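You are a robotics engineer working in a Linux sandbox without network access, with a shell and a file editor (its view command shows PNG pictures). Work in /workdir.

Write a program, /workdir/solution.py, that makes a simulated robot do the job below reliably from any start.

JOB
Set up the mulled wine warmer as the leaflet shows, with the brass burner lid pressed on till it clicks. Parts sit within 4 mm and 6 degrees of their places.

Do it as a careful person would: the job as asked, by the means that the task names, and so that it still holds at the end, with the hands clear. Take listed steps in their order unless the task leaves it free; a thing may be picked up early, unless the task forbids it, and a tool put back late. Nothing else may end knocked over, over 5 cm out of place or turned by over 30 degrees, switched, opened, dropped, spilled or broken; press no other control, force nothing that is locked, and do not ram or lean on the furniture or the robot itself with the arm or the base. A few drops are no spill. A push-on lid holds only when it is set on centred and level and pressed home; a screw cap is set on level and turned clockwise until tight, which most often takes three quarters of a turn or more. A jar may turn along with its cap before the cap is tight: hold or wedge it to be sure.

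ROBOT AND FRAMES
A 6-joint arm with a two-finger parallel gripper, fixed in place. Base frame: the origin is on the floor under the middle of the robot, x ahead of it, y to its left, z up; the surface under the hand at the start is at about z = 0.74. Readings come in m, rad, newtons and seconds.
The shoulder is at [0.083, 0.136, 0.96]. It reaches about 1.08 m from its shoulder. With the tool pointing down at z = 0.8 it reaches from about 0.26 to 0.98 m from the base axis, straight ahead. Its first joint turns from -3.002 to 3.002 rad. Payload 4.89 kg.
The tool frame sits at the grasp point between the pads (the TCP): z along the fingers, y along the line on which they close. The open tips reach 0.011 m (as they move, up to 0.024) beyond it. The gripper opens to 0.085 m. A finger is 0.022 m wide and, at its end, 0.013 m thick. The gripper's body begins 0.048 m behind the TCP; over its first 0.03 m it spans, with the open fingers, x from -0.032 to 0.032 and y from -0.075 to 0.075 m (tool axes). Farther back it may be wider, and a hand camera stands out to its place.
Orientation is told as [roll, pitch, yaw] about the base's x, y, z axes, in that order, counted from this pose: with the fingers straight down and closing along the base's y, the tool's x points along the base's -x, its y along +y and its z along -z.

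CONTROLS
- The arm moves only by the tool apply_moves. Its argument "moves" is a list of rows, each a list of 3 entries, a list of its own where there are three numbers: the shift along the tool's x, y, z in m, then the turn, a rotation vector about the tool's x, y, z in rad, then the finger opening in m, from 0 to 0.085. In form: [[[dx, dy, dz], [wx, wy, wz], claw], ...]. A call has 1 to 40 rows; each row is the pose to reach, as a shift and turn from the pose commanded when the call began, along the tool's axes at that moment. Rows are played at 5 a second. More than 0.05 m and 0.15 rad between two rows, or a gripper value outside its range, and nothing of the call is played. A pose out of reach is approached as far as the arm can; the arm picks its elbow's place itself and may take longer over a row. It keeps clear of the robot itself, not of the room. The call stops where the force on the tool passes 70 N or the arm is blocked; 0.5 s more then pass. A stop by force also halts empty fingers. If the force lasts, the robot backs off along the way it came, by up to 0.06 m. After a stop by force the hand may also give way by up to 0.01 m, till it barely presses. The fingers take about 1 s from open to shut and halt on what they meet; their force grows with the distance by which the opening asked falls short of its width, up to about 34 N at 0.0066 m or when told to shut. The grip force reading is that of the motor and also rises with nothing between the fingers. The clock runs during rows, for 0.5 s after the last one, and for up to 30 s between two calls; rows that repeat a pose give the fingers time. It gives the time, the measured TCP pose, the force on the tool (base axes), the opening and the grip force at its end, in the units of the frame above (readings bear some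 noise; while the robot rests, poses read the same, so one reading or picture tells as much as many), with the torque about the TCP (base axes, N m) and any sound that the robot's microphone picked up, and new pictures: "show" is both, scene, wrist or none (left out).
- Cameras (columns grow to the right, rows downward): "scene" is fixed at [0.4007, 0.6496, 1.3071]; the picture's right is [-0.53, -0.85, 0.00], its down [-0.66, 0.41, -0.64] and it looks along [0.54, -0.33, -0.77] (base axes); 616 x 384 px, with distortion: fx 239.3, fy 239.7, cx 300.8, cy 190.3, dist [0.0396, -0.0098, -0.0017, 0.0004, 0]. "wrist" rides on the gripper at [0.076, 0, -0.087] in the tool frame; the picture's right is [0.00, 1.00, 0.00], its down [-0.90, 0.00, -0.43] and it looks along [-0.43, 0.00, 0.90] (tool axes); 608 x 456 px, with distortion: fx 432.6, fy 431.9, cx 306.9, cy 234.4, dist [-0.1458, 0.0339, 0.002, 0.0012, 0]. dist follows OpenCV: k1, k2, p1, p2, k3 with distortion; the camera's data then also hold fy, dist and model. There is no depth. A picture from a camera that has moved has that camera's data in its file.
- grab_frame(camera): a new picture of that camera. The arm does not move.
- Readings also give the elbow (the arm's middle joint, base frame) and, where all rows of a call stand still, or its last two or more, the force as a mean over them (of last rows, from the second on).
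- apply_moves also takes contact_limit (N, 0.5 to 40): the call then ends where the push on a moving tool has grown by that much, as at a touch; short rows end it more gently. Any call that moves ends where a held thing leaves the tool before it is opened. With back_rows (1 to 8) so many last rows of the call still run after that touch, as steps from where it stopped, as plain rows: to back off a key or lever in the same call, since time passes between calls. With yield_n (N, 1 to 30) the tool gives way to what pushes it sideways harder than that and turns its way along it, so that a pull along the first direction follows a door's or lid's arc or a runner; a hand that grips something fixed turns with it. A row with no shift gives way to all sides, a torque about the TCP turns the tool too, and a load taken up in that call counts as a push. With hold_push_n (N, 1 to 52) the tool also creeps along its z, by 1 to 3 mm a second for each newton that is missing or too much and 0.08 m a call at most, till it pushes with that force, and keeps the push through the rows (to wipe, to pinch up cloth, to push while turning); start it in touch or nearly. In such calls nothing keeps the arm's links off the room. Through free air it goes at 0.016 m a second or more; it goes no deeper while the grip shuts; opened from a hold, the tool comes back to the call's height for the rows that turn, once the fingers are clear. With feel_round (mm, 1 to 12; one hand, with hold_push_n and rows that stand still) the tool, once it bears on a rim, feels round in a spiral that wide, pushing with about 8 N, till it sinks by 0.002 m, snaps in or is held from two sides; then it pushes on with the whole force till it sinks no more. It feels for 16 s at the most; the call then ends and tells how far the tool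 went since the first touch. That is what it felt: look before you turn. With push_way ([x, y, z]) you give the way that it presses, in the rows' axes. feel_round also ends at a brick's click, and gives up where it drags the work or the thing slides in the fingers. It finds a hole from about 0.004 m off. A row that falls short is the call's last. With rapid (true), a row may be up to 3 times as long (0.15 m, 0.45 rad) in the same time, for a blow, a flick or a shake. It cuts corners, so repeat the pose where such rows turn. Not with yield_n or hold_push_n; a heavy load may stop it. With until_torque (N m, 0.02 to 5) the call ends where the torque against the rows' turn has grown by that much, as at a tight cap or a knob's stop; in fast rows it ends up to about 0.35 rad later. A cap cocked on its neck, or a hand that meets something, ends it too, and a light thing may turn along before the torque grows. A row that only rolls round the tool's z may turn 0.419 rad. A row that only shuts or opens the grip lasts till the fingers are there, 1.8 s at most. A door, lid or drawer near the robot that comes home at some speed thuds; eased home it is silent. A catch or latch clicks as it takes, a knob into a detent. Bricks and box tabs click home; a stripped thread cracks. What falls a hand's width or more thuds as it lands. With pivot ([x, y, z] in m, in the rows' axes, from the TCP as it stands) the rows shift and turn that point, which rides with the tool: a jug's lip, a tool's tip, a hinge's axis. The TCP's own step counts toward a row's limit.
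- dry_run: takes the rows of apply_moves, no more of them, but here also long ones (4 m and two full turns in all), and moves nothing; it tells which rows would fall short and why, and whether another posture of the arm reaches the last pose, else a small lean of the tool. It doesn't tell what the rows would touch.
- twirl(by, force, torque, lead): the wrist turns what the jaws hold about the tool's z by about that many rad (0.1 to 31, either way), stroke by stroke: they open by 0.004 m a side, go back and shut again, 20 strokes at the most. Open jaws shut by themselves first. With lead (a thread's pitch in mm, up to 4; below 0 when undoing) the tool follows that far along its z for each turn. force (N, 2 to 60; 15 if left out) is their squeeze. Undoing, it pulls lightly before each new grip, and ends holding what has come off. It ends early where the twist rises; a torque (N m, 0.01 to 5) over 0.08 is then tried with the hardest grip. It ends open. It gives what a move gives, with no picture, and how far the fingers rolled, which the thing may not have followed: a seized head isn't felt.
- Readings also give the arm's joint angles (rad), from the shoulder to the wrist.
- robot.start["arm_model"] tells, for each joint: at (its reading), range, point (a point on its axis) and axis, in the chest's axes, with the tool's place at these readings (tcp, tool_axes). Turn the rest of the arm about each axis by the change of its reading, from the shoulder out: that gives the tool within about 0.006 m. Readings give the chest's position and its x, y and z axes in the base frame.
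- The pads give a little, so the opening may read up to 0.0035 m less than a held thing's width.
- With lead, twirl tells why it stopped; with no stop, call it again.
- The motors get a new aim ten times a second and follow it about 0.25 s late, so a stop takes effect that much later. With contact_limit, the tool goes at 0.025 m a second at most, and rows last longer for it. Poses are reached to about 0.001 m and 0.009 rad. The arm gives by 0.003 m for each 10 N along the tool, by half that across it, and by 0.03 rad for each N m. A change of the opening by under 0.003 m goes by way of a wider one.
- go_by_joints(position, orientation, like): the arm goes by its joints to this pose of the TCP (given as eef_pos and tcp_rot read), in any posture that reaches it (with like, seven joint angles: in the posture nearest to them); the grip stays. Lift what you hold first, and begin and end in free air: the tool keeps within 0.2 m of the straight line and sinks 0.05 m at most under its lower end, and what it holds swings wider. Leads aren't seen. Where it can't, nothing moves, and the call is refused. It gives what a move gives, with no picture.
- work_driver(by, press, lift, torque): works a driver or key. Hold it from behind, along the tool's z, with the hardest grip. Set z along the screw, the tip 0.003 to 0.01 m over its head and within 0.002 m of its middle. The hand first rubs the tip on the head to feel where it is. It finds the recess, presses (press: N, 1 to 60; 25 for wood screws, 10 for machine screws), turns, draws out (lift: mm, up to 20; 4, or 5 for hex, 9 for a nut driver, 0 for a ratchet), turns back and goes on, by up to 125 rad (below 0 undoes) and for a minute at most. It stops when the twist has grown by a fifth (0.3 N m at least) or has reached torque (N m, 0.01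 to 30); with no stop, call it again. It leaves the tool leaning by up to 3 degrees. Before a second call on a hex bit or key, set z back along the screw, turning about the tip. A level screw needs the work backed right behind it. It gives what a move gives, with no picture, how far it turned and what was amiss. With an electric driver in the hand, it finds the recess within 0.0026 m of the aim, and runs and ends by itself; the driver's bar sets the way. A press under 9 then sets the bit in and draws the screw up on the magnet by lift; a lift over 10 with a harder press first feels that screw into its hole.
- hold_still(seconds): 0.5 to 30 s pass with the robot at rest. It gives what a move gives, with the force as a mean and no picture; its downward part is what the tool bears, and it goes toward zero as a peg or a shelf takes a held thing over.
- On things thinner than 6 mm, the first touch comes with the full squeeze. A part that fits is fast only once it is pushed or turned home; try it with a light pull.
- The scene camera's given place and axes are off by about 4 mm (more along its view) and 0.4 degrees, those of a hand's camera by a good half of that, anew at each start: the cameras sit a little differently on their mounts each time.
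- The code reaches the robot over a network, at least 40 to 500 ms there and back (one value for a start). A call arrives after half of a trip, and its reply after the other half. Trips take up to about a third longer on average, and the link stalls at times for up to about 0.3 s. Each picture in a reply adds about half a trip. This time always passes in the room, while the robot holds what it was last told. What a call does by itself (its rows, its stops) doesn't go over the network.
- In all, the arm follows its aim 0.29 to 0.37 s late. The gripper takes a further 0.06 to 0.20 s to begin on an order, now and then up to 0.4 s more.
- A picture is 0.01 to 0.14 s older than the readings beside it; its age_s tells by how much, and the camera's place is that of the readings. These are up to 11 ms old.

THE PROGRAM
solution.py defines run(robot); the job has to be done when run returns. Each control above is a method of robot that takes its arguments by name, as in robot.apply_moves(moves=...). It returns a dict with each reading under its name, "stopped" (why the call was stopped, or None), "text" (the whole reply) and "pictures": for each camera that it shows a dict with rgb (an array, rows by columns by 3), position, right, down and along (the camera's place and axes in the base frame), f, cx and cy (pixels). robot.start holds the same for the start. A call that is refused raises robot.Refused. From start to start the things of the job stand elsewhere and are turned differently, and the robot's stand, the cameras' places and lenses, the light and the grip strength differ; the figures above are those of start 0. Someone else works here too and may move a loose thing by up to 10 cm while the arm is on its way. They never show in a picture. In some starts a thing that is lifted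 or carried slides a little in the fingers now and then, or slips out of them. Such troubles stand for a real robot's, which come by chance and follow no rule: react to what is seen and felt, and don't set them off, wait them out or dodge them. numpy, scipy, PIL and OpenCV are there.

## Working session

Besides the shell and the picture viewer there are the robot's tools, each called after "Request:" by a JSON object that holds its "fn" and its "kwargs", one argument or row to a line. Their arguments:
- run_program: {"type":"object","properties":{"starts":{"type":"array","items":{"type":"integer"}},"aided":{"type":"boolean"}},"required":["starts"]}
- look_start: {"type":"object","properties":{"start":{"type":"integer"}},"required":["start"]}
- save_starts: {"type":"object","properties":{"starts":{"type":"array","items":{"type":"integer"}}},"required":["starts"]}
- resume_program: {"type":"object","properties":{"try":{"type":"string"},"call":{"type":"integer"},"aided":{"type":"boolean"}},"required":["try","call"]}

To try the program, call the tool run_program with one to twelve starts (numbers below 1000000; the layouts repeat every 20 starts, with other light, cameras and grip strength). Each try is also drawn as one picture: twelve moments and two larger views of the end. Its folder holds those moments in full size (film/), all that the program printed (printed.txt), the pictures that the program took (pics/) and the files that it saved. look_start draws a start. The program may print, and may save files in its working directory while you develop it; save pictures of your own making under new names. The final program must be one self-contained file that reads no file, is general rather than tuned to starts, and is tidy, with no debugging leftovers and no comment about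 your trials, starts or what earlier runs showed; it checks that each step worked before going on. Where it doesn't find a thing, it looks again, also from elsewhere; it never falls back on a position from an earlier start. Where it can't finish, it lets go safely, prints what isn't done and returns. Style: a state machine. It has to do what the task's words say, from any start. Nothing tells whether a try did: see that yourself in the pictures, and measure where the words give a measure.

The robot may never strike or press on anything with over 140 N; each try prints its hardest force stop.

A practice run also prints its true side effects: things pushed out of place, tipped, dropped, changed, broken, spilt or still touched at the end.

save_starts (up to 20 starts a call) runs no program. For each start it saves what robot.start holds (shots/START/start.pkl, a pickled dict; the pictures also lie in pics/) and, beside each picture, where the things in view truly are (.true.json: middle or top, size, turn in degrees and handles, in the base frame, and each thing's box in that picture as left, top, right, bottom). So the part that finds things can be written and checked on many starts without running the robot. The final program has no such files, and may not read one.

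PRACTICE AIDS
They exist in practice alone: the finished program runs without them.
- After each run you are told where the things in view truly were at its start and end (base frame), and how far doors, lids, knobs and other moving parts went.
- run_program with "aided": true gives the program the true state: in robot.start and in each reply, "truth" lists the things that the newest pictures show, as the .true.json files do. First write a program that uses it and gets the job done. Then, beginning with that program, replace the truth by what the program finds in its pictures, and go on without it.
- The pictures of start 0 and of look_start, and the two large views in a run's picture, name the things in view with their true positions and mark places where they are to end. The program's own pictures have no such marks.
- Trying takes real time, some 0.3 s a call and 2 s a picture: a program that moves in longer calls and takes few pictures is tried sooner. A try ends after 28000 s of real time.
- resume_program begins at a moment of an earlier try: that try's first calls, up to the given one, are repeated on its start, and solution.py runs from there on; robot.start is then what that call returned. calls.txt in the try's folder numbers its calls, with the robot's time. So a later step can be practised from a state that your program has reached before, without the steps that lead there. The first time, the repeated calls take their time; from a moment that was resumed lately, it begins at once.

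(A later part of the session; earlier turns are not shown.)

View /workdir/pics/a.png

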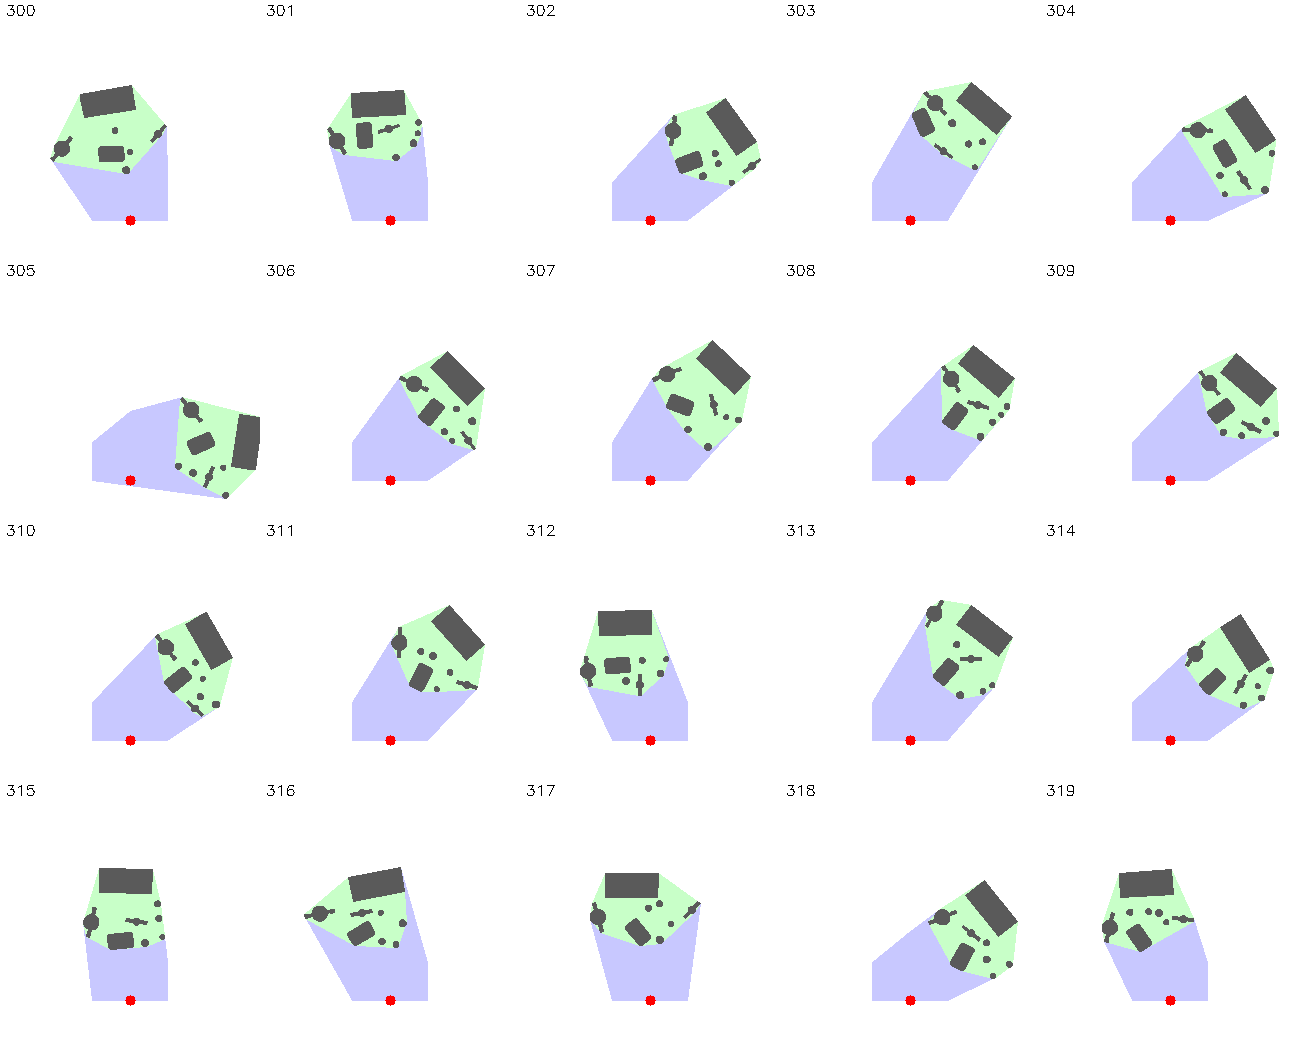

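```bash
cd /workdir; ls; wc -l src/*.py dev/tail.py solution.py; cat build.sh; cat dev/tail.py
```

```text
__pycache__
build.sh
dev
devlib.py
ex1.py
ex2.py
ex3.py
ex4.py
ex5.py
ex6.py
flip.py
lg.sh
mont.py
pics
runs
shots
solution.py
src
src_v1
src_v2
src_v3
start0
   120 src/a_base.py
   172 src/b_arm.py
   191 src/c_shapes.py
   361 src/d_vision.py
   116 src/e_finder.py
   225 src/f_plan.py
   635 src/g_job.py
   109 dev/tail.py
  1929 solution.py
  3858 total
#!/bin/sh
cd /workdir; if [ "$1" = final ]; then cat src/[a-g]_*.py > solution.py; else cat src/[a-g]_*.py dev/tail.py > solution.py; fi
python3 -m py_compile solution.py


# ======== development logging
import pickle, time, traceback
INDUCE = {}
SALT = 2
FLIP = dict(cup=1.5, basket=1.5, cradle=1.85, loaf=1.55)
FORCE = dict(cup=[lambda c, h, w: w < .04, lambda c, h, w: abs(h[2, 1]) > .25 and c < 4.2], basket=[lambda c, h, w: w > .05, lambda c, h, w: abs(h[2, 1]) > .25 and c < 4.2], loaf=[lambda c, h, w: abs(h[2, 1]) > .25 and c < 4.2],
             cradle=[lambda c, h, w: w < .03, lambda c, h, w: True, lambda c, h, w: 3.8 < c < 4])
_LOG = open('log.txt', 'w', buffering=1)
def log(*a): print(*a, file=_LOG)
class _Spy:
    def __init__(s, robot): s._r = robot; s.start = robot.start; s.Refused = robot.Refused; s.truth = {}; s.n = 0; s.calls = 0; s.last_seen = {}; s.part = None; s.lost = None
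    def __getattr__(s, k):
        f = getattr(s._r, k)
        def g(**kw):
            o = f(**kw); s.calls += 1
            if k == 'grab_frame':
                for t in o.get('truth') or []:
                    was = s.last_seen.get(t['name']); s.last_seen[t['name']] = t
                    if was and t['name'].split()[-1] != s.part and 'leaflet' not in t['name'] and np.abs(np.subtract(was['centre'], t['centre'])).max() > .0035: log('   NOTE moved', t['name'], was['centre'], t['centre'], t['tilt'])
                s.truth = {t['name'].split()[-1]: t for t in o.get('truth') or []}; s.last = o
                if s.lost in s.truth: t = s.truth[s.lost]; log('   LANDED', s.lost, t['centre'], 'foot', t['foot_top_z'][0], 'tilt', t['tilt']); s.lost = None
            elif k == 'dry_run':
                if 'short' in o['text']: log('   DRY', len(kw['moves']), o['text'][:150])
            else:
                opts = {a: b for a, b in kw.items() if a != 'moves'}
                log(f"   #{s.calls} {k} n={len(kw.get('moves', []))} {opts or ''} t={o.get('time')} p={o.get('eef_pos')} r={o.get('tcp_rot')} F={o.get('mean force', o.get('ft_force'))} op={o.get('opening')} g={o.get('grip_force')}", o.get('joint angles') if 'short' in o.get('text', '') else '',
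                    ('STOP ' + o['stopped'][:110]) if o.get('stopped') else '', ('HEARD ' + o['heard']) if o.get('heard') else '', 'SHORT ' + o['text'][max(0, o['text'].index('short') - 60):][:260].replace('\n', ' ') if 'short' in o.get('text', '') else '')
            return o
        return g
def _fmt(p): return f"{(place(p) * 1e3).round(1)} yaw {np.degrees(yaw_of(p)):.1f} tilt {np.degrees(tilt_of(p)):.1f}"
class DevJob(Job):
    def look(s):
        v = super().look(); r = s.robot; pic = dict(r.last['pictures']['wrist']); pic['rgb'] = cv2.imencode('.png', pic['rgb'][:, :, ::-1])[1]
        pickle.dump(dict(pic=pic, hand=v.hand, truth=r.last.get('truth'), opening=s.arm.opening, mount=s.mount.copy(), poses=dict(s.poses), held=s.held, built=list(s.built)), open(f'snap_{r.calls:03d}.pkl', 'wb'))
        log(f'   #{r.calls} look'); return v
    legs = None; lost = None
    def travel(s, goal, *more):
        if s.legs is None: s.legs = {}; s.rng = np.random.default_rng([SALT, int(abs(s.poses['stand'][0, 3]) * 1e7) if 'stand' in s.poses else 0])
        n = s.step.part if s.held is not None else None
        if n in INDUCE and s.state_name in ('carry', 'seat'):
            left = s.legs.setdefault(n, int(s.rng.random() < 0.35) if s.rng.random() < INDUCE[n] else -1); s.legs[n] -= 1
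            if left == 0:
                poses = next(s.routes(goal)); poses = [p for p, q in zip(poses, [s.arm.aim] + poses) if np.abs(p - q).max() > 1e-6] or poses
                k = int(s.rng.integers(min(len(poses), 36))); rows = s.arm.rows(poses[:k + 3]); claw = s.arm.claw
                for r in rows[k:]: r[2] = s.arm.opening + 0.007
                rows += [rows[-1]] * 2
                s.arm.reading = s.robot.apply_moves(moves=rows); s.arm.aim = s.arm.pose
                log('   INDUCED', n, _fmt(poses[k] @ s.held), 'from stand %.0f' % (1e3 * apart(place(poses[k] @ s.held), place(s.poses['stand']))))
                s.robot.hold_still(seconds=1.0); s.held = None
                raise Trouble(f"The {n} slipped (induced)", s.recover)
        super().travel(goal, *more)
    def choose_grasp(s):
        st = s.step
        if st.part in FLIP:
            pose = s.poses[st.part]; g = [x for x in Step.grasps(st, pose) if lean_of(x[1]) > 0.55 and x[1][2, 0] < 0 and x[0] < 4]
            st.grasps = lambda p: g
        elif FORCE.get(st.part):
            f = FORCE[st.part].pop(0); g = [x for x in Step.grasps(st, s.poses[st.part]) if f(*x)]; log('   FORCED', len(g))
            if g: st.grasps = lambda p: g
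        try: r = super().choose_grasp()
        except Trouble: FLIP.pop(st.part, 0); raise
        finally: vars(st).pop('grasps', 0)
        log('   GRASP', st.part, 'lean %.2f roll %.2f width %.1f claw %.1f' % (lean_of(r[0]), r[0][2, 1], r[1] * 1e3, r[2] * 1e3)); return r
    def choose_turn(s):
        st = s.step
        if st.part in FLIP:
            tilt = FLIP.pop(st.part)
            st.rests = lambda held, width: sorted((st.shape.resting(k * tilt, TABLE + 0.03) for k in (1, -1)), key=lambda r: lean_of(r @ inverse(held)))[:1]
            try: s.set_aside()
            finally: vars(st).pop('rests', 0)
            log('   INDUCED', st.part, _fmt(s.target), 'from stand 0'); s.robot.lost = st.part
            raise Trouble(f"The {st.part} was turned over (induced)", s.search)
        return super().choose_turn()
    def set_aside(s):
        super().set_aside(); log('   ASIDE', s.step.part, _fmt(s.target))
    def tr(s, n):
        t = s.robot.truth.get(n)
        return f" TRUE {t['centre'][:2]} foot {t['foot_top_z'][0]} yaw {t['yaw']} tilt {t['tilt']}" if t else ''
    def gauge_hold(s, view):
        old = s.held; super().gauge_hold(view); n = s.step.part
        log('   HELD', n, 'same' if s.held is old else 'NEW', (place(s.held) * 1e3).round(1), 'world', _fmt(s.poses[n]), s.tr(n))
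    def follow(s, view, earlier=()):
        r = super().follow(view, earlier); n = s.step.part
        log('   FOLLOW', n, r, _fmt(s.poses[n]), s.tr(n)); return r
_best_of, _settle = best_of, settle
def settle(shape, pose, views, *a, **k):
    r = _settle(shape, pose, views, *a, **k)
    log('      settle', next(n for n, x in SHAPES.items() if x is shape), len(views), f'{r.score:.2f}', _fmt(r.pose)); return r
def _wrap(name):
    f = getattr(Job, name)
    def g(s, *a):
        log(f'== {name} {STEPS[min(len(s.built), 5)].part} call {s.robot.calls} cpu {time.process_time():.0f}')
        s.robot.part = STEPS[min(len(s.built), 5)].part
        s.state_name = name
        if name == 'recover': s.robot.lost = s.step.part
        try: r = f(s, *a)
        except Trouble as t: log('!! TROUBLE', t); raise
        if name == 'survey': log('   mount', (s.mount * 1e3).round(1), {n: _fmt(p) for n, p in s.poses.items()})
        if name == 'search': log('   FOUND', s.step.part, _fmt(s.poses[s.step.part]), s.tr(s.step.part))
        if name == 'accept': log('   CHECKED', s.built[-1], _fmt(s.poses[s.built[-1]]), s.tr(s.built[-1]))
        return r
    setattr(DevJob, name, g)
for _n in [n for n in vars(Job) if n in 'get_ready survey begin search approach grasp carry review seat press check accept back_off recover finish give_up put_down'.split()]: _wrap(_n)
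DevJob.TROUBLES = 9
def run(robot):
    try: job = DevJob(_Spy(robot)); job.run(job.get_ready)
    except Exception: log(traceback.format_exc()); raise
```

```bash
cd /workdir; cat src/a_base.py src/b_*.py
```

```text
"""Sets up the mulled wine warmer in the order that its leaflet gives.

The fuel cup goes into the stand's ring, the burner lid is pressed onto the cup,
the kettle hangs in the forks, the spice basket goes into the kettle, the cradle
lies across the kettle and the sugar loaf stands in the cradle.

Things are found by fitting models of their shapes to the pictures. A state
machine (class Job) takes each part through look, grasp, carry, seat and check.
Lengths are in metres, angles in radians, poses are 4 x 4 matrices.
"""
from copy import copy
from dataclasses import dataclass, field
from heapq import heapify, heappop, heappush
from itertools import chain, islice, product

import cv2
import numpy as np
from scipy.ndimage import maximum_filter
from scipy.spatial.transform import Rotation

TABLE = 0.74
OPEN = 0.085
UP = np.array([0.0, 0.0, 1.0])
FINGERS_DOWN = np.diag([-1.0, 1.0, -1.0])


# ---------------------------------------------------------------- poses

def rigid(position=(0, 0, 0), rotation=None):
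    pose = np.eye(4)
    pose[:3, 3] = position
    if rotation is not None:
        pose[:3, :3] = rotation
    return pose


def turn(vector):
    return cv2.Rodrigues(np.array(vector, float))[0]


def rotvec(rotation):
    return Rotation.from_matrix(rotation).as_rotvec()


def level(position, yaw=0.0):
    return rigid(position, turn(yaw * UP))


def hand_at(position, yaw, lean=0.0):
    """The tool pointing down, its camera looking toward yaw; lean lifts the view."""
    return rigid(position, turn(yaw * UP) @ turn([0, -lean, 0]) @ FINGERS_DOWN)


def shifted(pose, by):
    return rigid(by) @ pose


def moved(pose, six):
    """A pose shifted along, and turned about, the base's axes."""
    return rigid(place(pose) + six[:3], turn(six[3:6]) @ pose[:3, :3])


def inverse(pose):
    return rigid(-pose[:3, :3].T @ pose[:3, 3], pose[:3, :3].T)


def apply(pose, points):
    return points @ pose[:3, :3].T + pose[:3, 3]


def place(pose):
    return pose[:3, 3].copy()


def yaw_of(pose):
    return np.arctan2(-pose[0, 1], pose[1, 1])


def tilt_of(pose):
    return np.arccos(np.clip(pose[2, 2], -1, 1))


def is_tipped(pose):
    return pose[2, 2] < 0.5


def is_lying(pose):
    return abs(pose[2, 2]) < 0.5


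def lean_of(hand):
    return np.pi - tilt_of(hand)


def wrap(angle, period=2 * np.pi):
    return (angle + period / 2) % period - period / 2


def bearing(point):
    return np.arctan2(point[1], point[0])


def heading(yaw):
    return np.array([np.cos(yaw), np.sin(yaw), 0.0])


def outline_of(points):
    return cv2.convexHull(np.float32(np.vstack(points)[:, :2]))


def beyond(outline, point):
    """How far a point lies outside an outline; below 0 inside it."""
    return -cv2.pointPolygonTest(outline, tuple(point[:2]), True)


def apart(a, b):
    """Distance between points, seen from above."""
    return np.linalg.norm(np.subtract(a, b)[..., :2], axis=-1)


# ---------------------------------------------------------------- the arm

ARM_AXIS = np.array([0.06, 0.0, 0.96])      # the first joint's axis, at the shoulder's height
ARM_LENGTH = 0.817                          # upper arm and forearm together
ROLL = 2.7                                  # how far the wrist is rolled at most, either way


def arm_bearing(point):
    """Direction of the arm's plane with the wrist at a point: the wrist is offset from it."""
    return bearing(point - ARM_AXIS) - np.arcsin(0.134 / max(apart(point, ARM_AXIS), 0.2))


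def wrist_joints(pose):
    """The middles of the wrist's three housings, from the hand to the forearm."""
    last = place(pose) - 0.242 * pose[:3, 2]
    left = heading(arm_bearing(last) + np.pi / 2)
    back = np.cross(left, pose[:3, 2])
    middle = last + 0.1 * back / np.linalg.norm(back)
    return last, middle, middle - 0.127 * left


def wrist_roll(pose):
    last, middle, _ = wrist_joints(pose)
    return bearing((middle - last) @ pose[:3, :3])


def stretch(pose):
    """How far the arm is stretched out; 1 with the elbow straight."""
    return np.linalg.norm(wrist_joints(pose)[2] - ARM_AXIS) / ARM_LENGTH


def cramp(pose):
    """How much too near to the robot the hand or the wrist is."""
    return max(0.0, 0.24 - apart(place(pose), ARM_AXIS),
               0.225 + 0.06 * lean_of(pose) - apart(wrist_joints(pose)[1], ARM_AXIS))


def reachable(pose):
    return (stretch(pose) < 0.985 and not cramp(pose) and abs(wrist_roll(pose)) < ROLL
            and min(joint[2] for joint in wrist_joints(pose)) > TABLE + 0.09)


def within_reach(pose):
    """The pose, rolled back and moved toward or away from the robot if the arm needs that."""
    outward = heading(bearing(place(pose) - ARM_AXIS))
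    for _ in range(5):
        shift = cramp(pose) - max(0.0, stretch(pose) - 0.985) * ARM_LENGTH
        if not shift:
            break
        pose = shifted(pose, shift * outward)
    roll = wrist_roll(pose)
    return pose @ level(0 * UP, roll - np.clip(roll, -ROLL - 0.15, ROLL + 0.15))


def path(start, goal, step=0.035, swing=0.13):
    """Poses along a straight line; the wrist rolls the way that stays inside its range."""
    yaws = [arm_bearing(place(pose)) + wrist_roll(pose) for pose in (start, goal)]
    leans = [turn(-yaw * UP) @ pose[:3, :3] for yaw, pose in zip(yaws, (start, goal))]
    lean = rotvec(leans[1] @ leans[0].T)
    shift, spin = place(goal) - place(start), yaws[1] - yaws[0]
    count = max(1, int(np.ceil(max(np.linalg.norm(shift) / step, np.linalg.norm(spin * UP + lean) / swing))))
    return [rigid(place(start) + t * shift, turn((yaws[0] + t * spin) * UP) @ turn(t * lean) @ leans[0])
            for t in np.arange(1, count + 1) / count]


def through(start, corners, *steps):
    """Poses along straight lines from one corner to the next."""
    poses = [start]
    for corner in corners:
        if np.abs(corner - poses[-1]).max() > 1e-4:
            poses += path(poses[-1], corner, *steps)
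    return poses[1:] or poses


class Arm:
    """Moves the tool to poses in the base frame and keeps track of the commanded pose."""

    ROWS = 40

    def __init__(self, robot):
        self.robot = robot
        self.reading = robot.start
        self.aim = self.pose
        self.claw = OPEN
        self.heard = ""

    @property
    def pose(self):
        rotation = Rotation.from_euler("xyz", self.reading["tcp_rot"]).as_matrix()
        return rigid(self.reading["eef_pos"], rotation @ FINGERS_DOWN)

    @property
    def opening(self):
        return self.reading["opening"]

    @property
    def holds(self):
        return self.opening > 0.002 and self.reading["grip_force"] > 1.0

    def rows(self, poses):
        steps = [inverse(self.aim) @ pose for pose in poses]
        return [[place(s).tolist(), rotvec(s[:3, :3]).tolist(), float(self.claw)] for s in steps]

    def can_play(self, poses):
        """Asks, without moving, whether the arm would get through the poses."""
        some = poses[::-int(np.ceil(len(poses) / self.ROWS))][::-1]
        try:
            return "would fall short" not in self.robot.dry_run(moves=self.rows(some))["text"]
        except self.robot.Refused:
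            return False

    def play(self, poses, **options):
        """Plays the poses; tells whether the tool got to the last one without a stop."""
        for first in range(0, len(poses), self.ROWS):
            chunk = poses[first:first + self.ROWS]
            self.reading = self.robot.apply_moves(moves=self.rows(chunk), **options)
            self.heard += str(self.reading.get("heard", ""))
            self.aim = chunk[-1]
            if self.reading["stopped"] or np.linalg.norm(place(self.aim) - place(self.pose)) > 0.015:
                self.aim = self.pose
                return False
        return True

    def move(self, goal, step=0.035, **options):
        poses = path(self.aim, goal, step)
        return self.play(poses + poses[-1:], **options)

    def land(self, goal, **options):
        """Moves to a pose and corrects what the readings show to be left over."""
        done = self.move(goal, **options)
        for _ in range(4):
            shift, spin = place(goal) - place(self.pose), rotvec(goal[:3, :3] @ self.pose[:3, :3].T)
            if not done or (np.abs(shift).max() < 0.0005 and np.abs(spin).max() < 0.005):
                break
            done = self.move(moved(self.aim, 0.8 * np.concatenate([shift, spin])))
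        return done

    def lift(self, height, step=0.02, **options):
        return self.move(shifted(self.aim, height * UP), step, **options)

    def grip(self, claw):
        self.claw = claw
        return self.play([self.aim] * 2)

    def unload(self):
        """Eases off a downward push."""
        for _ in range(6):
            push = self.reading["ft_force"][2]
            if push > 2.5:
                self.lift(0.00025 * push + 0.0005, 0.004)
            self.aim = self.pose

    def take_posture(self, base, shoulder, elbow):
        """Goes to these angles of the first three joints, with the fingers down."""
        like, model = [base, shoulder, 0.0, elbow, shoulder + elbow, np.pi / 2, 0.0], self.robot.start["arm_model"]
        pose = rigid(self.reading["chest position"], np.transpose(self.reading["chest axes"]))
        for point, axis, angle in zip(model["point"], model["axis"], np.subtract(like, model["at"])):
            pose = pose @ rigid(point, turn(angle * np.array(axis))) @ inverse(rigid(point))
        self.reading = self.robot.go_by_joints(position=apply(pose, np.array(model["tcp"])).tolist(),
                                               orientation=[0.0, 0.0, wrap(base)], like=like)
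        self.aim = self.pose

    def unfold(self):
        """Swings an arm that is bent over backward up, over and round to face its work."""
        base, shoulder = self.reading["joint angles"][:2]
        if shoulder < -0.8:
            facing = float(np.clip(arm_bearing(place(self.pose)), -1.1, 1.1))
            self.take_posture(base, -1.3, 1.1)
            for angle in np.linspace(base, facing, 3):
                self.take_posture(float(angle), -0.1, 1.1)
            self.take_posture(facing, -0.1, 1.55)
```

```bash
cd /workdir; cat src/c_*.py src/d_*.py
```

```text
# ---------------------------------------------------------------- shapes
# A shape's frame is at the middle of its underside, z up, x along its length.

def circle(radius, z, count=40):
    angles = np.arange(count) * 2 * np.pi / count
    return np.column_stack([radius * np.cos(angles), radius * np.sin(angles), np.full(count, z)])


def lathe(*profile):
    """A convex round body from (radius, z) pairs."""
    return np.vstack([circle(radius, z, 48) for radius, z in profile])


def box(xs, ys, zs):
    return np.array([[x, y, z] for x in xs for y in ys for z in zs], float)


def both_ends(points):
    return [points, points * [-1, -1, 1]]


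def facing(direction, cone):
    """Says from where a mark can be seen: within this many degrees of a direction."""
    return np.cos(np.radians(cone)) * direction / np.linalg.norm(direction, axis=-1, keepdims=True)


ABOVE, BELOW, ANYWHERE = facing(UP, 75), facing(-UP, 75), 0 * UP
OUTSIDE = facing(circle(1.0, 0.0, 600), 70)     # for each point of a rim on an outer wall


def edge(points, tangents, contrast, seen_from):
    """An edge has a row for each point: place, tangent, from where it is seen, contrast."""
    return np.column_stack([*np.broadcast_arrays(points, tangents, seen_from), np.full(len(points), contrast)])


def rim(radius, z, seen_from=ABOVE, contrast=0):
    points = circle(radius, z, 600)
    return edge(points, np.cross(UP, points) / radius, contrast, seen_from)


def ridge(start, end, contrast=0, seen_from=ABOVE):
    start, end = np.array(start, float), np.array(end, float)
    points = start + np.outer((np.arange(60) + 0.5) / 60, end - start)
    return edge(points, (end - start) / np.linalg.norm(end - start), contrast, seen_from)


@dataclass(eq=False)
class Shape:
    pieces: list                                    # convex bodies, as their corners
    edges: list = field(default_factory=list)       # edges that show inside the outline
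    paint: list = field(default_factory=list)       # (colour, points that have it, from where)
    period: float = 0.0                             # turn after which it looks the same; 0: round
    core: "Shape" = None                            # what looks the same at any turn
    core_offset: float = 0.006                      # how far the core may be found from the middle
    contrast: int = 0                               # -1: darker than what is around it
    fine: list = field(default_factory=list)        # edges that only a close view shows
    lying: list = field(default_factory=list)       # edges that show when it lies, and mirrors the table at its outline
    walls: list = None                              # the convex bodies of a thing that is hollow
    tipped: tuple = ()                              # tilts at which it may come to rest after a fall

    @property
    def corners(self):
        return np.vstack(self.pieces)

    def bottom(self, pose):
        return apply(pose, self.corners)[:, 2].min()

    def swung(self, pose, rotation):
        """A pose turned about the shape's middle."""
        middle = rigid(apply(pose, self.corners[:, 2].max() / 2 * UP))
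        return middle @ rigid(rotation=turn(rotation)) @ inverse(middle) @ pose

    def resting(self, tilt, z=TABLE):
        """Its pose over the origin, tipped by an angle and lying on a level plane."""
        pose = rigid(rotation=turn([0, tilt, 0]))
        corners = apply(pose, self.corners)
        return shifted(pose, [-corners[:, 0].mean(), 0.0, z - corners[:, 2].min()])


def make_stand():
    plate = np.vstack([circle(radius, z, 24) + [x, y, 0] for radius, z in ((0.0198, 0), (0.0198, 0.009), (0.019, 0.01))
                       for x in (-0.08, 0.08) for y in (-0.04, 0.04)])
    pieces, thickness = [plate], (0.0793, 0.0847)
    for outline in ([(0.0258, 0.01), (0.0136, 0.0495)], [(0.0136, 0.0495), (0.0136, 0.1257)],
                    [(0.0136, 0.1257), (0.0207, 0.1423), (0.0207, 0.15)]):
        pieces += both_ends(np.vstack([box(thickness, (-y, y), [z]) for y, z in outline]))
    prong = [(0.0133, 0.15), (0.0207, 0.15), (0.0207, 0.17), (0.017, 0.17), (0.0133, 0.162)]
    for side in (-1, 1):
        pieces += both_ends(np.vstack([box(thickness, [side * y], [z]) for y, z in prong]))
    dark = ("dark", np.vstack([circle(0.05, 0.01, 12), circle(0.036, 0.01, 8)]), ANYWHERE)
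    core = Shape([], paint=[dark, ("light", circle(0.125, 0.0, 16), ANYWHERE)])
    return Shape(pieces, paint=[dark], period=np.pi, core=core, core_offset=0.04, contrast=-1)


def make_kettle():
    body = lathe((0.055, 0.0), (0.059, 0.004), (0.06, 0.08))
    arm = box((0.059, 0.088), (-0.012, 0.012), (0.077, 0.08))
    block = np.vstack([box((0.0874, 0.1197), (-0.0114, 0.0114), (0.074, 0.0868)),
                       box((0.0897, 0.1174), (-0.0136, 0.0136), (0.074, 0.0868)),
                       box((0.0897, 0.1174), (-0.0114, 0.0114), (0.0717, 0.089))])
    lip = rim(0.058, 0.08)
    sides = [ridge((end * 0.061, y, 0.08), (end * 0.083, y, 0.08)) for end in (-1, 1) for y in (-0.012, 0.012)]
    wall = circle(0.059, 0.08, 24)
    handles = both_ends(np.vstack([box((0.066, 0.074), (-0.005, 0.005), [0.08]),
                                   box((0.097, 0.11), (-0.005, 0.005), [0.089])]))
    ends = [*both_ends(arm), *both_ends(block)]
    staves = [np.vstack([circle(radius, z, 20)[[k - 1, k]] for radius in (0.058, 0.0605) for z in (0.0, 0.08)])
              for k in range(20)]
    return Shape([body, *ends], [lip, rim(0.06, 0.08), *sides], [("warm", np.vstack([wall, *handles]), ANYWHERE)], np.pi,
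                 Shape([body], [lip], [("copper", wall, ANYWHERE)]), 0.009,
                 walls=[lathe((0.058, 0.0), (0.058, 0.004)), *staves, *ends])


def make_cradle():
    ring = lathe((0.0269, 0.0), (0.0276, 0.0173))
    strip = box((-0.0853, 0.0853), (-0.0117, 0.0117), (0.0, 0.0033))
    rims = [rim(0.0275, 0.017), rim(0.0238, 0.016)]
    steel = ("plain", circle(0.014, 0.003, 8), ANYWHERE)
    slots = [ridge((x + side * 0.0014, -0.013, 0.0037), (x + side * 0.0014, 0.013, 0.0037), side)
             for x in (-0.012, 0.0, 0.012) for side in (-1, 1)]
    return Shape([ring, strip], rims + slots, [steel], np.pi, Shape([ring], rims, [steel]), tipped=(np.pi,))


def on_leaflet(points):
    """Points given across and up the leaflet's face, which leans back."""
    across, up = np.array(points, float).T
    return np.column_stack([across - 0.134, up * 0.5, up * 0.866])


def make_leaflet():
    """Its frame is on its lower edge, under the dark picture "from above"."""
    board = on_leaflet([(x, y) for x in (-0.21, 0.21) for y in (0.0, 0.305)])
    foot = box((-0.344, 0.076), (0.0, 0.193), [0.0])
    frame = [ridge(*on_leaflet(ends), 0, ANYWHERE) for ends in (
        [(0.09, 0.02), (0.178, 0.02)], [(0.09, 0.079), (0.178, 0.079)],
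        [(0.084, 0.024), (0.084, 0.04)], [(0.184, 0.024), (0.184, 0.04)])]
    ink = on_leaflet([(x, y) for x in (0.092, 0.176) for y in (0.028, 0.036, 0.064, 0.072)]
                     + [(-0.016, 0.028), (0.016, 0.025), (-0.154, 0.209), (-0.122, 0.2)])
    paper = on_leaflet([(x, y) for x in (-0.18, -0.09, -0.05, 0.05) for y in (0.025, 0.05, 0.07)])
    pot = on_leaflet([(-0.006, 0.047), (0.006, 0.047), (-0.137, 0.137)])
    core = Shape([], paint=[("dark", circle(0.042, 0.043, 16), ANYWHERE), ("light", circle(0.075, 0.043, 12), ANYWHERE)])
    paint = [("dark", ink, ANYWHERE), ("light", paper, ANYWHERE), ("copper", pot, ANYWHERE)]
    return Shape([np.vstack([board, foot])], frame, paint, 2 * np.pi, core, 0.04)


def make_cup():
    edges = [rim(0.024, 0.0344), rim(0.0208, 0.0344), rim(0.0225, 0.0, BELOW)]
    bead = [rim(0.0242, 0.0272, OUTSIDE, -1), rim(0.0242, 0.0292, OUTSIDE, 1)]
    paint = [("blue", circle(0.012, 0.032, 8), ABOVE), ("plain", circle(0.012, 0.0, 8), BELOW)]
    return Shape([lathe((0.0225, 0.0), (0.0242, 0.0015), (0.0242, 0.0344))], edges, paint,
                 fine=bead, tipped=(np.pi / 2, np.pi))


def make_lid():
    return Shape([lathe((0.0274, 0.0), (0.0274, 0.0104)), lathe((0.016, 0.01), (0.016, 0.022))],
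                 [rim(0.0107, 0.0224), rim(0.0245, 0.0, BELOW)],
                 [("brass", circle(0.022, 0.01, 12), ANYWHERE)], tipped=(np.pi,))


def make_basket():
    pieces = [lathe((0.019, 0.0), (0.0197, 0.004), (0.0197, 0.05)), lathe((0.02, 0.05), (0.02, 0.0583))]
    edges = [rim(0.0168, 0.0583), rim(0.019, 0.0, BELOW)]
    band = [rim(0.02, 0.0583, OUTSIDE), rim(0.02, 0.0488, OUTSIDE, -1), rim(0.02, 0.0507, OUTSIDE, 1)]
    seam = [rim(0.02, 0.049, OUTSIDE, 1), rim(0.02, 0.0506, OUTSIDE, -1)]
    side = facing(heading(np.pi), 50)
    paint = [("copper", circle(0.011, 0.055, 10), ABOVE), ("plain", circle(0.0205, 0.058, 12), ANYWHERE),
             ("plain", circle(0.011, 0.0, 10), BELOW),
             ("pierced", box([-0.016], (-0.013, 0.0, 0.013), (0.011, 0.027, 0.043)), side),
             ("unpierced", np.vstack([box([0.0], (-0.028, 0.028), (0.015, 0.04)),
                                      box([-0.018], (-0.008, 0.008), (-0.003, 0.056))]), side)]
    return Shape(pieces, edges, paint, fine=band, lying=seam, tipped=(np.pi / 2, np.pi))


def make_loaf():
    return Shape([lathe((0.021, 0.0), (0.0228, 0.002), (0.0202, 0.05), (0.013, 0.092), (0.0046, 0.102))], [],
                 [("smooth", np.outer((0.01, 0.03, 0.05, 0.07, 0.085), UP), ANYWHERE)], tipped=(1.63,))


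SHAPES = {"stand": make_stand(), "leaflet": make_leaflet(), "kettle": make_kettle(), "cup": make_cup(),
          "lid": make_lid(), "basket": make_basket(), "cradle": make_cradle(), "loaf": make_loaf()}


def finger_pieces(opening):
    """The two fingers with their links, in the tool's frame."""
    half = opening / 2
    tip = 0.024 - 0.013 * (opening / OPEN) ** 2.3
    pad = box((-0.0115, 0.0115), (half, half + 0.014), (tip - 0.04, tip))
    link = box((-0.02, 0.02), (half, half + 0.036), (tip - 0.06, tip - 0.036))
    return both_ends(pad) + both_ends(link)


# ---------------------------------------------------------------- pictures

def ramp(value, low, high):
    return np.clip((value - low) / (high - low), 0, 1).astype(np.float32)


def dottedness(grey):
    """For each pixel, how thick small dark dots lie around it."""
    shade = np.log(cv2.GaussianBlur(grey, (0, 0), 0.85) + 20)
    xx, yy, xy = (cv2.Sobel(shade, cv2.CV_32F, *order) / 4 for order in ((2, 0), (0, 2), (1, 1)))
    return cv2.GaussianBlur(np.maximum((xx + yy) / 2 - np.hypot((xx - yy) / 2, xy), 0), (0, 0), 3.5)


def nudge(six):
    return rigid(six[:3], turn(six[3:6]))


class View:
    """A picture with its camera. mount is how far the camera sits from its stated place."""

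    DIRECTIONS = 12

    def __init__(self, picture, mount=None, hand=None, opening=OPEN):
        axes = np.column_stack([picture["right"], picture["down"], picture["along"]])
        self.stated = rigid(picture["position"], Rotation.from_matrix(axes).as_matrix())
        self.mount = np.zeros(6) if mount is None else mount
        self.hand = hand
        self.focal = np.array([picture["f"], picture.get("fy", picture["f"])])
        self.centre = np.array([picture["cx"], picture["cy"]])
        self.dist = np.array(picture.get("dist", np.zeros(5)), float)
        self.rgb = np.asarray(picture["rgb"])[:, :, :3]
        self.size = np.array(self.rgb.shape[1::-1])
        self.blocked = self.mask([] if hand is None else [apply(hand, piece) for piece in finger_pieces(opening)])
        smooth = cv2.GaussianBlur(self.rgb.astype(np.float32), (0, 0), 0.8)
        self.slope = np.stack([cv2.Sobel(smooth, cv2.CV_32F, 1 - k, k, ksize=3) / 8 for k in (0, 1)])
        self.steepness = np.sqrt((self.slope ** 2).sum((0, 3)))
        self.noise = max(0.5, np.median(self.steepness[(self.blocked == 0) & (self.rgb.min(2) < 250)]))
        self.maps = {}

    @property
    def pose(self):
        return self.stated @ nudge(self.mount)

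    def from_hand(self):
        """The same picture with the tool's frame in place of the base's."""
        view = copy(self)
        view.stated, view.hand = inverse(self.hand) @ self.stated, np.eye(4)
        return view

    def flat(self, points, pose=None):
        """Undistorted picture coordinates of points, and their depth."""
        local = apply(inverse(self.pose if pose is None else pose), points)
        return local[..., :2] / np.maximum(local[..., 2:], 0.005), local[..., 2]

    def project(self, points, pose=None):
        flat, _ = self.flat(points, pose)
        x, y = flat[..., 0], flat[..., 1]
        k1, k2, p1, p2, k3 = self.dist
        r = np.minimum(x * x + y * y, 3.0)
        gain = 1 + r * (k1 + r * (k2 + r * k3))
        return self.centre + self.focal * np.stack([x * gain + 2 * p1 * x * y + p2 * (r + 2 * x * x),
                                                    y * gain + 2 * p2 * x * y + p1 * (r + 2 * y * y)], -1)

    def on_plane(self, pixels, z):
        """Where the pixels' rays meet a level plane; far off where they don't."""
        matrix = np.array([[self.focal[0], 0, self.centre[0]], [0, self.focal[1], self.centre[1]], [0, 0, 1]])
        flat = cv2.undistortPoints(pixels.reshape(-1, 1, 2).astype(float), matrix, self.dist)[:, 0]
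        rays = np.column_stack([flat, np.ones(len(flat))]) @ self.pose[:3, :3].T
        return place(self.pose) + rays * (z - self.pose[2, 3]) / np.minimum(rays[:, 2:], -0.01)

    def mask(self, pieces):
        mask = np.zeros(self.rgb.shape[:2], np.uint8)
        for piece in pieces:
            if self.flat(piece)[1].max() > 0.02:
                pixels = np.clip(self.project(piece), -3000, 3000).round().astype(np.int32)
                cv2.fillConvexPoly(mask, cv2.convexHull(pixels), 1)
        return cv2.dilate(mask, np.ones((7, 7), np.uint8))

    def past(self, pieces):
        """The same picture less what these bodies hide."""
        view = copy(self)
        view.blocked = self.blocked | self.mask(pieces)
        return view

    def index(self, pixels):
        """Rows and columns of pixels, and which of them can be seen."""
        whole = np.clip(pixels, 0, self.size - 1).round().astype(int)
        inside = ((pixels > 2) & (pixels < self.size - 3)).all(-1)
        return whole[..., 1], whole[..., 0], inside & (self.blocked[whole[..., 1], whole[..., 0]] == 0)

    def colour(self, name):
        """For each pixel, from 0 to 1, how much it has this colour."""
        if name not in self.maps:
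            rgb = cv2.GaussianBlur(self.rgb.astype(np.float32), (0, 0), 0.7)
            grey = rgb.mean(2)
            white = np.median(rgb[grey >= np.percentile(grey, 55)], axis=0)
            hue, saturation, value = cv2.split(cv2.cvtColor(rgb / white, cv2.COLOR_RGB2HSV))
            tinted = ramp(saturation, 0.22, 0.4) * ramp(value, 0.08, 0.16)
            light = ramp(value, 0.42, 0.58)
            edges = cv2.GaussianBlur(self.steepness, (0, 0), 1.5)
            pierced = ramp(dottedness(grey), 0.001, 0.003)
            self.maps.update(
                dark=(1 - light) * (1 - tinted * ramp(saturation, 0.4, 0.6)),
                light=light * (1 - tinted),
                plain=1 - ramp(saturation, 0.35, 0.55),
                smooth=ramp(value, 0.5, 0.7) * (1 - tinted) * (1 - ramp(edges - self.noise, 6, 14)),
                pierced=pierced * (1 - tinted),
                unpierced=1 - pierced,
                blue=ramp(saturation, 0.1, 0.25) * ramp(abs(hue - 205), 35, 20) * ramp(value, 0.2, 0.35),
                warm=ramp(saturation, 0.15, 0.35) * ramp(abs(hue - 33), 35, 27),
                brass=tinted * ramp(abs(hue - 46), 16, 10),
                copper=tinted * ramp(abs(wrap(hue - 20, 360)), 22, 15))
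        return self.maps[name]

    def edge_maps(self, slack):
        """For each direction and pixel, from 0 to 1: is an edge that faces this way near?"""
        if slack not in self.maps:
            gx, gy = self.slope
            xx, yy, xy = (gx * gx).sum(2), (gy * gy).sum(2), (gx * gy).sum(2)
            steep, facing = np.sqrt(xx + yy), 0.5 * np.arctan2(2 * xy, xx - yy)
            steep = np.maximum(steep - 0.7 * cv2.GaussianBlur(steep, (0, 0), 3) - self.noise, 0)
            strength = steep / (steep + 1.5 * self.noise + 0.5)
            disc = cv2.getStructuringElement(cv2.MORPH_ELLIPSE, (2 * slack + 1,) * 2)
            maps = np.stack([
                cv2.dilate(strength * np.maximum(np.cos(2 * (facing - k * np.pi / self.DIRECTIONS)), 0) ** 2, disc)
                for k in range(self.DIRECTIONS)])
            self.maps[slack] = maps - 0.5 * np.roll(maps, self.DIRECTIONS // 2, axis=0)
        return self.maps[slack]

    def nearest_edges(self, pixels, normals, reach, contrast):
        """How far along each normal the likeliest edge lies, and whether there is one."""
        steps = np.arange(-reach - 0.5, reach + 0.75, 0.5)
        along = (pixels[:, None] + normals[:, None] * steps[:, None]).astype(np.float32)
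        slope = np.stack([cv2.remap(part, along, None, cv2.INTER_CUBIC, borderMode=cv2.BORDER_REPLICATE)
                          for part in self.slope], -1)
        across = np.einsum("nsck,nk->nsc", slope, normals)
        steep = np.linalg.norm(across, axis=2)
        askew = np.linalg.norm(np.einsum("nsck,nk->nsc", slope, normals[:, ::-1] * [1, -1]), axis=2)
        middle = steep[:, 1:-1]
        peak = (middle >= steep[:, 2:]) & (middle > steep[:, :-2]) & (middle > 2.2 * self.noise)
        peak &= (askew[:, 1:-1] < 0.6 * middle) & (contrast[:, None] * across.sum(2)[:, 1:-1] <= 0)
        merit = peak * np.sqrt(middle) * np.exp(-0.5 * (steps[1:-1] / (0.6 * reach)) ** 2)
        best, each = merit.argmax(1) + 1, np.arange(len(pixels))
        before, at, after = (steep[each, best + k] for k in (-1, 0, 1))
        offset = steps[best] + 0.25 * (before - after) / np.minimum(before - 2 * at + after, -1e-6)
        return offset, merit.max(1) > 0


def pixel_size(view, point):
    return np.linalg.norm(point - place(view.pose)) / view.focal[0]


def is_close(view, pose):
    return bool(pixel_size(view, place(pose)) < 0.00043)


def in_sight(view, pose, points, seen_from):
    """Which marks on a shape face the camera."""
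    to_camera = apply(inverse(pose), place(view.pose)) - points
    return (seen_from * (to_camera / np.linalg.norm(to_camera, axis=-1, keepdims=True) - seen_from)).sum(-1) >= 0


def paint_in_sight(view, shape, pose):
    return [(name, apply(pose, points)) for name, points, seen_from in shape.paint
            if in_sight(view, pose, points.mean(0), seen_from)]


def trace(view, shape, pose, spacing=4.0):
    """The shape's outline and inner edges as this view has them.

    Gives points in the shape's frame, their pixels, their normals in the picture
    (outward on the outline) and the contrast to be expected at each.
    """
    hulls = []
    for piece in shape.pieces:
        flat = view.flat(apply(pose, piece))[0] * view.focal
        order = cv2.convexHull(flat.astype(np.float32), returnPoints=False)[:, 0]
        if len(order) > 2:
            hulls.append((piece[order], flat[order]))
    runs = []
    for corners, flat in hulls:
        sides = np.roll(corners, -1, 0) - corners
        lengths = np.linalg.norm(np.roll(flat, -1, 0) - flat, axis=1)
        ends = np.cumsum(lengths)
        marks = np.arange(spacing / 2, ends[-1], max(spacing, ends[-1] / 400))
        side = np.searchsorted(ends, marks)
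        points = corners[side] + sides[side] * (1 - (ends[side] - marks) / lengths[side])[:, None]
        seen = view.flat(apply(pose, points))[0] * view.focal
        free = np.ones(len(points), bool)
        for _, other in hulls:
            if other is not flat:
                way = np.roll(other, -1, 0) - other
                way /= np.linalg.norm(way, axis=1, keepdims=True) + 1e-9
                to = seen[:, None] - other
                free &= (way[:, 0] * to[..., 1] - way[:, 1] * to[..., 0]).min(1) < -0.7
        tangents = sides[side] / np.linalg.norm(sides[side], axis=1, keepdims=True)
        runs.append(edge(points, tangents, shape.contrast, ANYWHERE)[free])
    for line in shape.edges + (shape.lying if is_lying(pose) else shape.fine * is_close(view, pose)):
        pitch = np.linalg.norm(np.diff(view.flat(apply(pose, line[:, :3]))[0] * view.focal, axis=0), axis=1).mean()
        line = line[::max(1, round(spacing / max(pitch, 0.01)))]
        runs.append(line[in_sight(view, pose, line[:, :3], line[:, 6:9])])
    runs = np.vstack(runs + [np.zeros((0, 10))])
    pixels = view.project(apply(pose, runs[:, :3]))
    way = view.project(apply(pose, runs[:, :3] + 1e-4 * runs[:, 3:6])) - pixels
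    normals = way[:, ::-1] * [1, -1] / (np.linalg.norm(way, axis=1, keepdims=True) + 1e-12)
    return runs[:, :3], pixels, normals, runs[:, 9]


def seen_mean(values, seen):
    """Mean over the last axis of what can be seen; less where under 70 % can."""
    return (values * seen).sum(-1) / np.maximum(seen.sum(-1), 0.7 * seen.shape[-1])


def paint_scores(view, shape, pose, shifts):
    scores, paint = np.ones(len(shifts)), paint_in_sight(view, shape, pose)
    for name, points in paint:
        rows, columns, seen = view.index(view.project(points + shifts[:, None]))
        scores *= np.maximum(seen_mean(view.colour(name)[rows, columns], seen), 0.02) ** (1 / len(paint))
    return scores


def scan(view, shape, pose, shifts, slack, most=70):
    """How well edges and colours agree with the shape at each shift from a pose."""
    paint = paint_scores(view, shape, pose, shifts)
    likely = paint > 0.25
    if not likely.any():
        return 0 * paint
    points, _, normals, _ = trace(view, shape, pose)
    if not len(points):
        return paint
    keep = np.linspace(0, len(points) - 1, min(most, len(points))).astype(int)
    facing = np.round(np.arctan2(normals[keep, 1], normals[keep, 0]) / np.pi * View.DIRECTIONS).astype(int)
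    rows, columns, seen = view.index(view.project(apply(pose, points[keep]) + shifts[likely, None]))
    scores = np.zeros(len(shifts))
    scores[likely] = seen_mean(view.edge_maps(slack)[facing % View.DIRECTIONS, rows, columns], seen)
    return scores * (0.3 + 0.7 * paint)


def grid(reach, step):
    ticks = np.arange(-round(reach / step), round(reach / step) + 1) * step
    return box(ticks, ticks, [0.0])


def search_near(view, shape, pose, reach, swing=np.pi):
    """The best pose within a reach and a turn about the vertical from a given one."""
    pixel = pixel_size(view, place(pose))
    step = max(2.5 * pixel, reach / 9)
    slack = int(np.clip(round(0.6 * step / pixel), 1, 6))
    shifts, yaws = grid(reach, step), [0.0]
    if shape.period:
        swing = min(swing, shape.period / 2)
        yaw_step = np.clip(1.6 * step / np.abs(shape.corners[:, 0]).max(), 0.03, 0.15)
        yaws = np.arange(-swing, swing + 1e-6, yaw_step)
    best = (-1.0, pose)
    for yaw in yaws:
        turned = rigid(place(pose), turn(yaw * UP) @ pose[:3, :3])
        scores = scan(view, shape, turned, shifts, slack)
        if scores.max() > best[0]:
            best = (scores.max(), shifted(turned, shifts[scores.argmax()]))
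    return best[1]


def candidates(view, shape, rests, allowed, count):
    """The likeliest poses in the whole picture for a shape in one of these poses, shifted about."""
    core, tile = shape.core or shape, 24
    stride = 5 if view.pose[2, 3] - rests[0][2, 3] < 0.42 and view.hand is not None else 3
    columns, rows = np.meshgrid(*[np.arange(0, size, stride) for size in view.size])
    places = view.on_plane(np.stack([columns, rows], -1), rests[0][2, 3]).reshape(*rows.shape, 3)
    usable = allowed(places) & (np.linalg.norm(places - place(view.pose), axis=2) < 1.6)
    shifts, scores = places * [1, 1, 0], np.zeros((*rows.shape, len(rests)))
    for top in range(0, rows.shape[0], tile):
        for left in range(0, rows.shape[1], tile):
            part = np.s_[top:top + tile, left:left + tile]
            spots = shifts[part][usable[part]]
            if len(spots):
                middle = spots.mean(0)
                scores[part][usable[part]] = np.transpose(
                    [scan(view, core, shifted(rest, middle), spots - middle, (stride + 1) // 2, 50) for rest in rests])
    found, best = [], scores.max(2)
    peaks = (best == maximum_filter(best, 5)) & (best > 0.1)
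    for score, spot, number in sorted(zip(best[peaks], shifts[peaks], scores[peaks].argmax(1)), key=lambda peak: -peak[0]):
        pose = shifted(rests[number], spot)
        if all(apart(place(pose), place(other)) > max(0.02, shape.core_offset) for _, other in found):
            found.append((score, pose))
            if len(found) == count:
                break
    return found


ON_TABLE = (0.02, 0.02, 1e-5, 1e-5, 1e-5, 0.3)
PERCHED = (0.02, 0.02, 0.01, 0.2, 0.2, 0.3)
IN_PLACE = (0.005, 0.005, 1e-5, 1e-5, 1e-5, 0.003)
PINCHED = (0.0003, 0.0002, 0.001, 0.003, 0.005, 0.012)
HANGING = (0.003, 0.003, 0.003, 0.04, 0.04, 0.04)
MOUNT_SPREAD = np.array([0.002, 0.002, 0.004, 0.005, 0.005, 0.005])


def fit(items, spread=ON_TABLE, reaches=(5, 3, 2, 2), mount=None):
    """Refines the poses of (shape, pose, views) items on the edges in their views.

    spread is how far each pose may be off (shift, turn). With mount, the place of
    the camera that took the views is refined too.
    """
    spreads = np.concatenate([spread] * len(items) + [MOUNT_SPREAD] * (mount is not None))
    values = np.zeros(len(spreads))
    if mount is not None:
        values[-6:] = mount

    def misses(values, matches):
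        result = []
        for number, view, points, targets, normals in matches:
            camera = view.pose if mount is None else view.stated @ nudge(values[-6:])
            pose = moved(items[number][1], values[6 * number:])
            result.append(((view.project(apply(pose, points), camera) - targets) * normals).sum(1))
        return np.concatenate(result)

    for reach in reaches:
        matches = []
        for number, (shape, pose, views) in enumerate(items):
            for view in views:
                points, pixels, normals, contrast = trace(view, shape, moved(pose, values[6 * number:]))
                seen = np.flatnonzero(view.index(pixels)[2])
                if len(seen):
                    offset, found = view.nearest_edges(pixels[seen], normals[seen], reach, contrast[seen])
                    seen, offset = seen[found], offset[found, None]
                    matches.append((number, view, points[seen], pixels[seen] + offset * normals[seen], normals[seen]))
        if not matches:
            break
        miss = misses(values, matches)
        slopes = np.column_stack([(misses(values + 1e-5 * unit, matches) - miss) / 1e-5 * size
                                  for unit, size in zip(np.eye(len(values)), spreads)])
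        change = np.zeros(len(values))
        for width in reach * np.array([1.0, 0.5, 0.3, 0.25, 0.25]):
            weights = 0.5 / (1 + ((miss + slopes @ change) / width) ** 2)
            change = -np.linalg.solve(slopes.T @ (slopes * weights[:, None]) + np.eye(len(values)),
                                      slopes.T @ (weights * miss) + values / spreads)
        values += change * spreads
        if mount is not None:
            mount[:] = values[-6:]
    return [moved(pose, values[6 * number:]) for number, (_, pose, _) in enumerate(items)]


def agreement(view, shape, pose, colours=False):
    """The share of the shape's edges that the view bears out, and from 0 to 1 whether enough of them are in sight.

    With colours, the share is less for wrong ones; close up, glare makes them useless.
    """
    _, pixels, normals, contrast = trace(view, shape, pose)
    seen = view.index(pixels)[2]
    if seen.sum() < 12:
        return 0.0, 0.0
    slack = 1.4 if is_close(view, pose) else 1.0
    offset, found = view.nearest_edges(pixels[seen], normals[seen], round(2 * slack), contrast[seen])
    edges = (found * ramp(abs(offset), 1.6 * slack, 0.7 * slack)).mean()
    if shape.lying and is_lying(pose):
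        edges /= 0.8
    for name, points in paint_in_sight(view, shape, pose) if colours and not is_close(view, pose) else []:
        rows, columns, shown = view.index(view.project(points))
        edges *= ramp(view.colour(name)[rows, columns][shown].mean(), 0.0, 0.6) if shown.any() else 0.8
    return edges, max(ramp(seen.mean(), 0.2, 0.7), ramp(seen.sum(), 40, 130))
```

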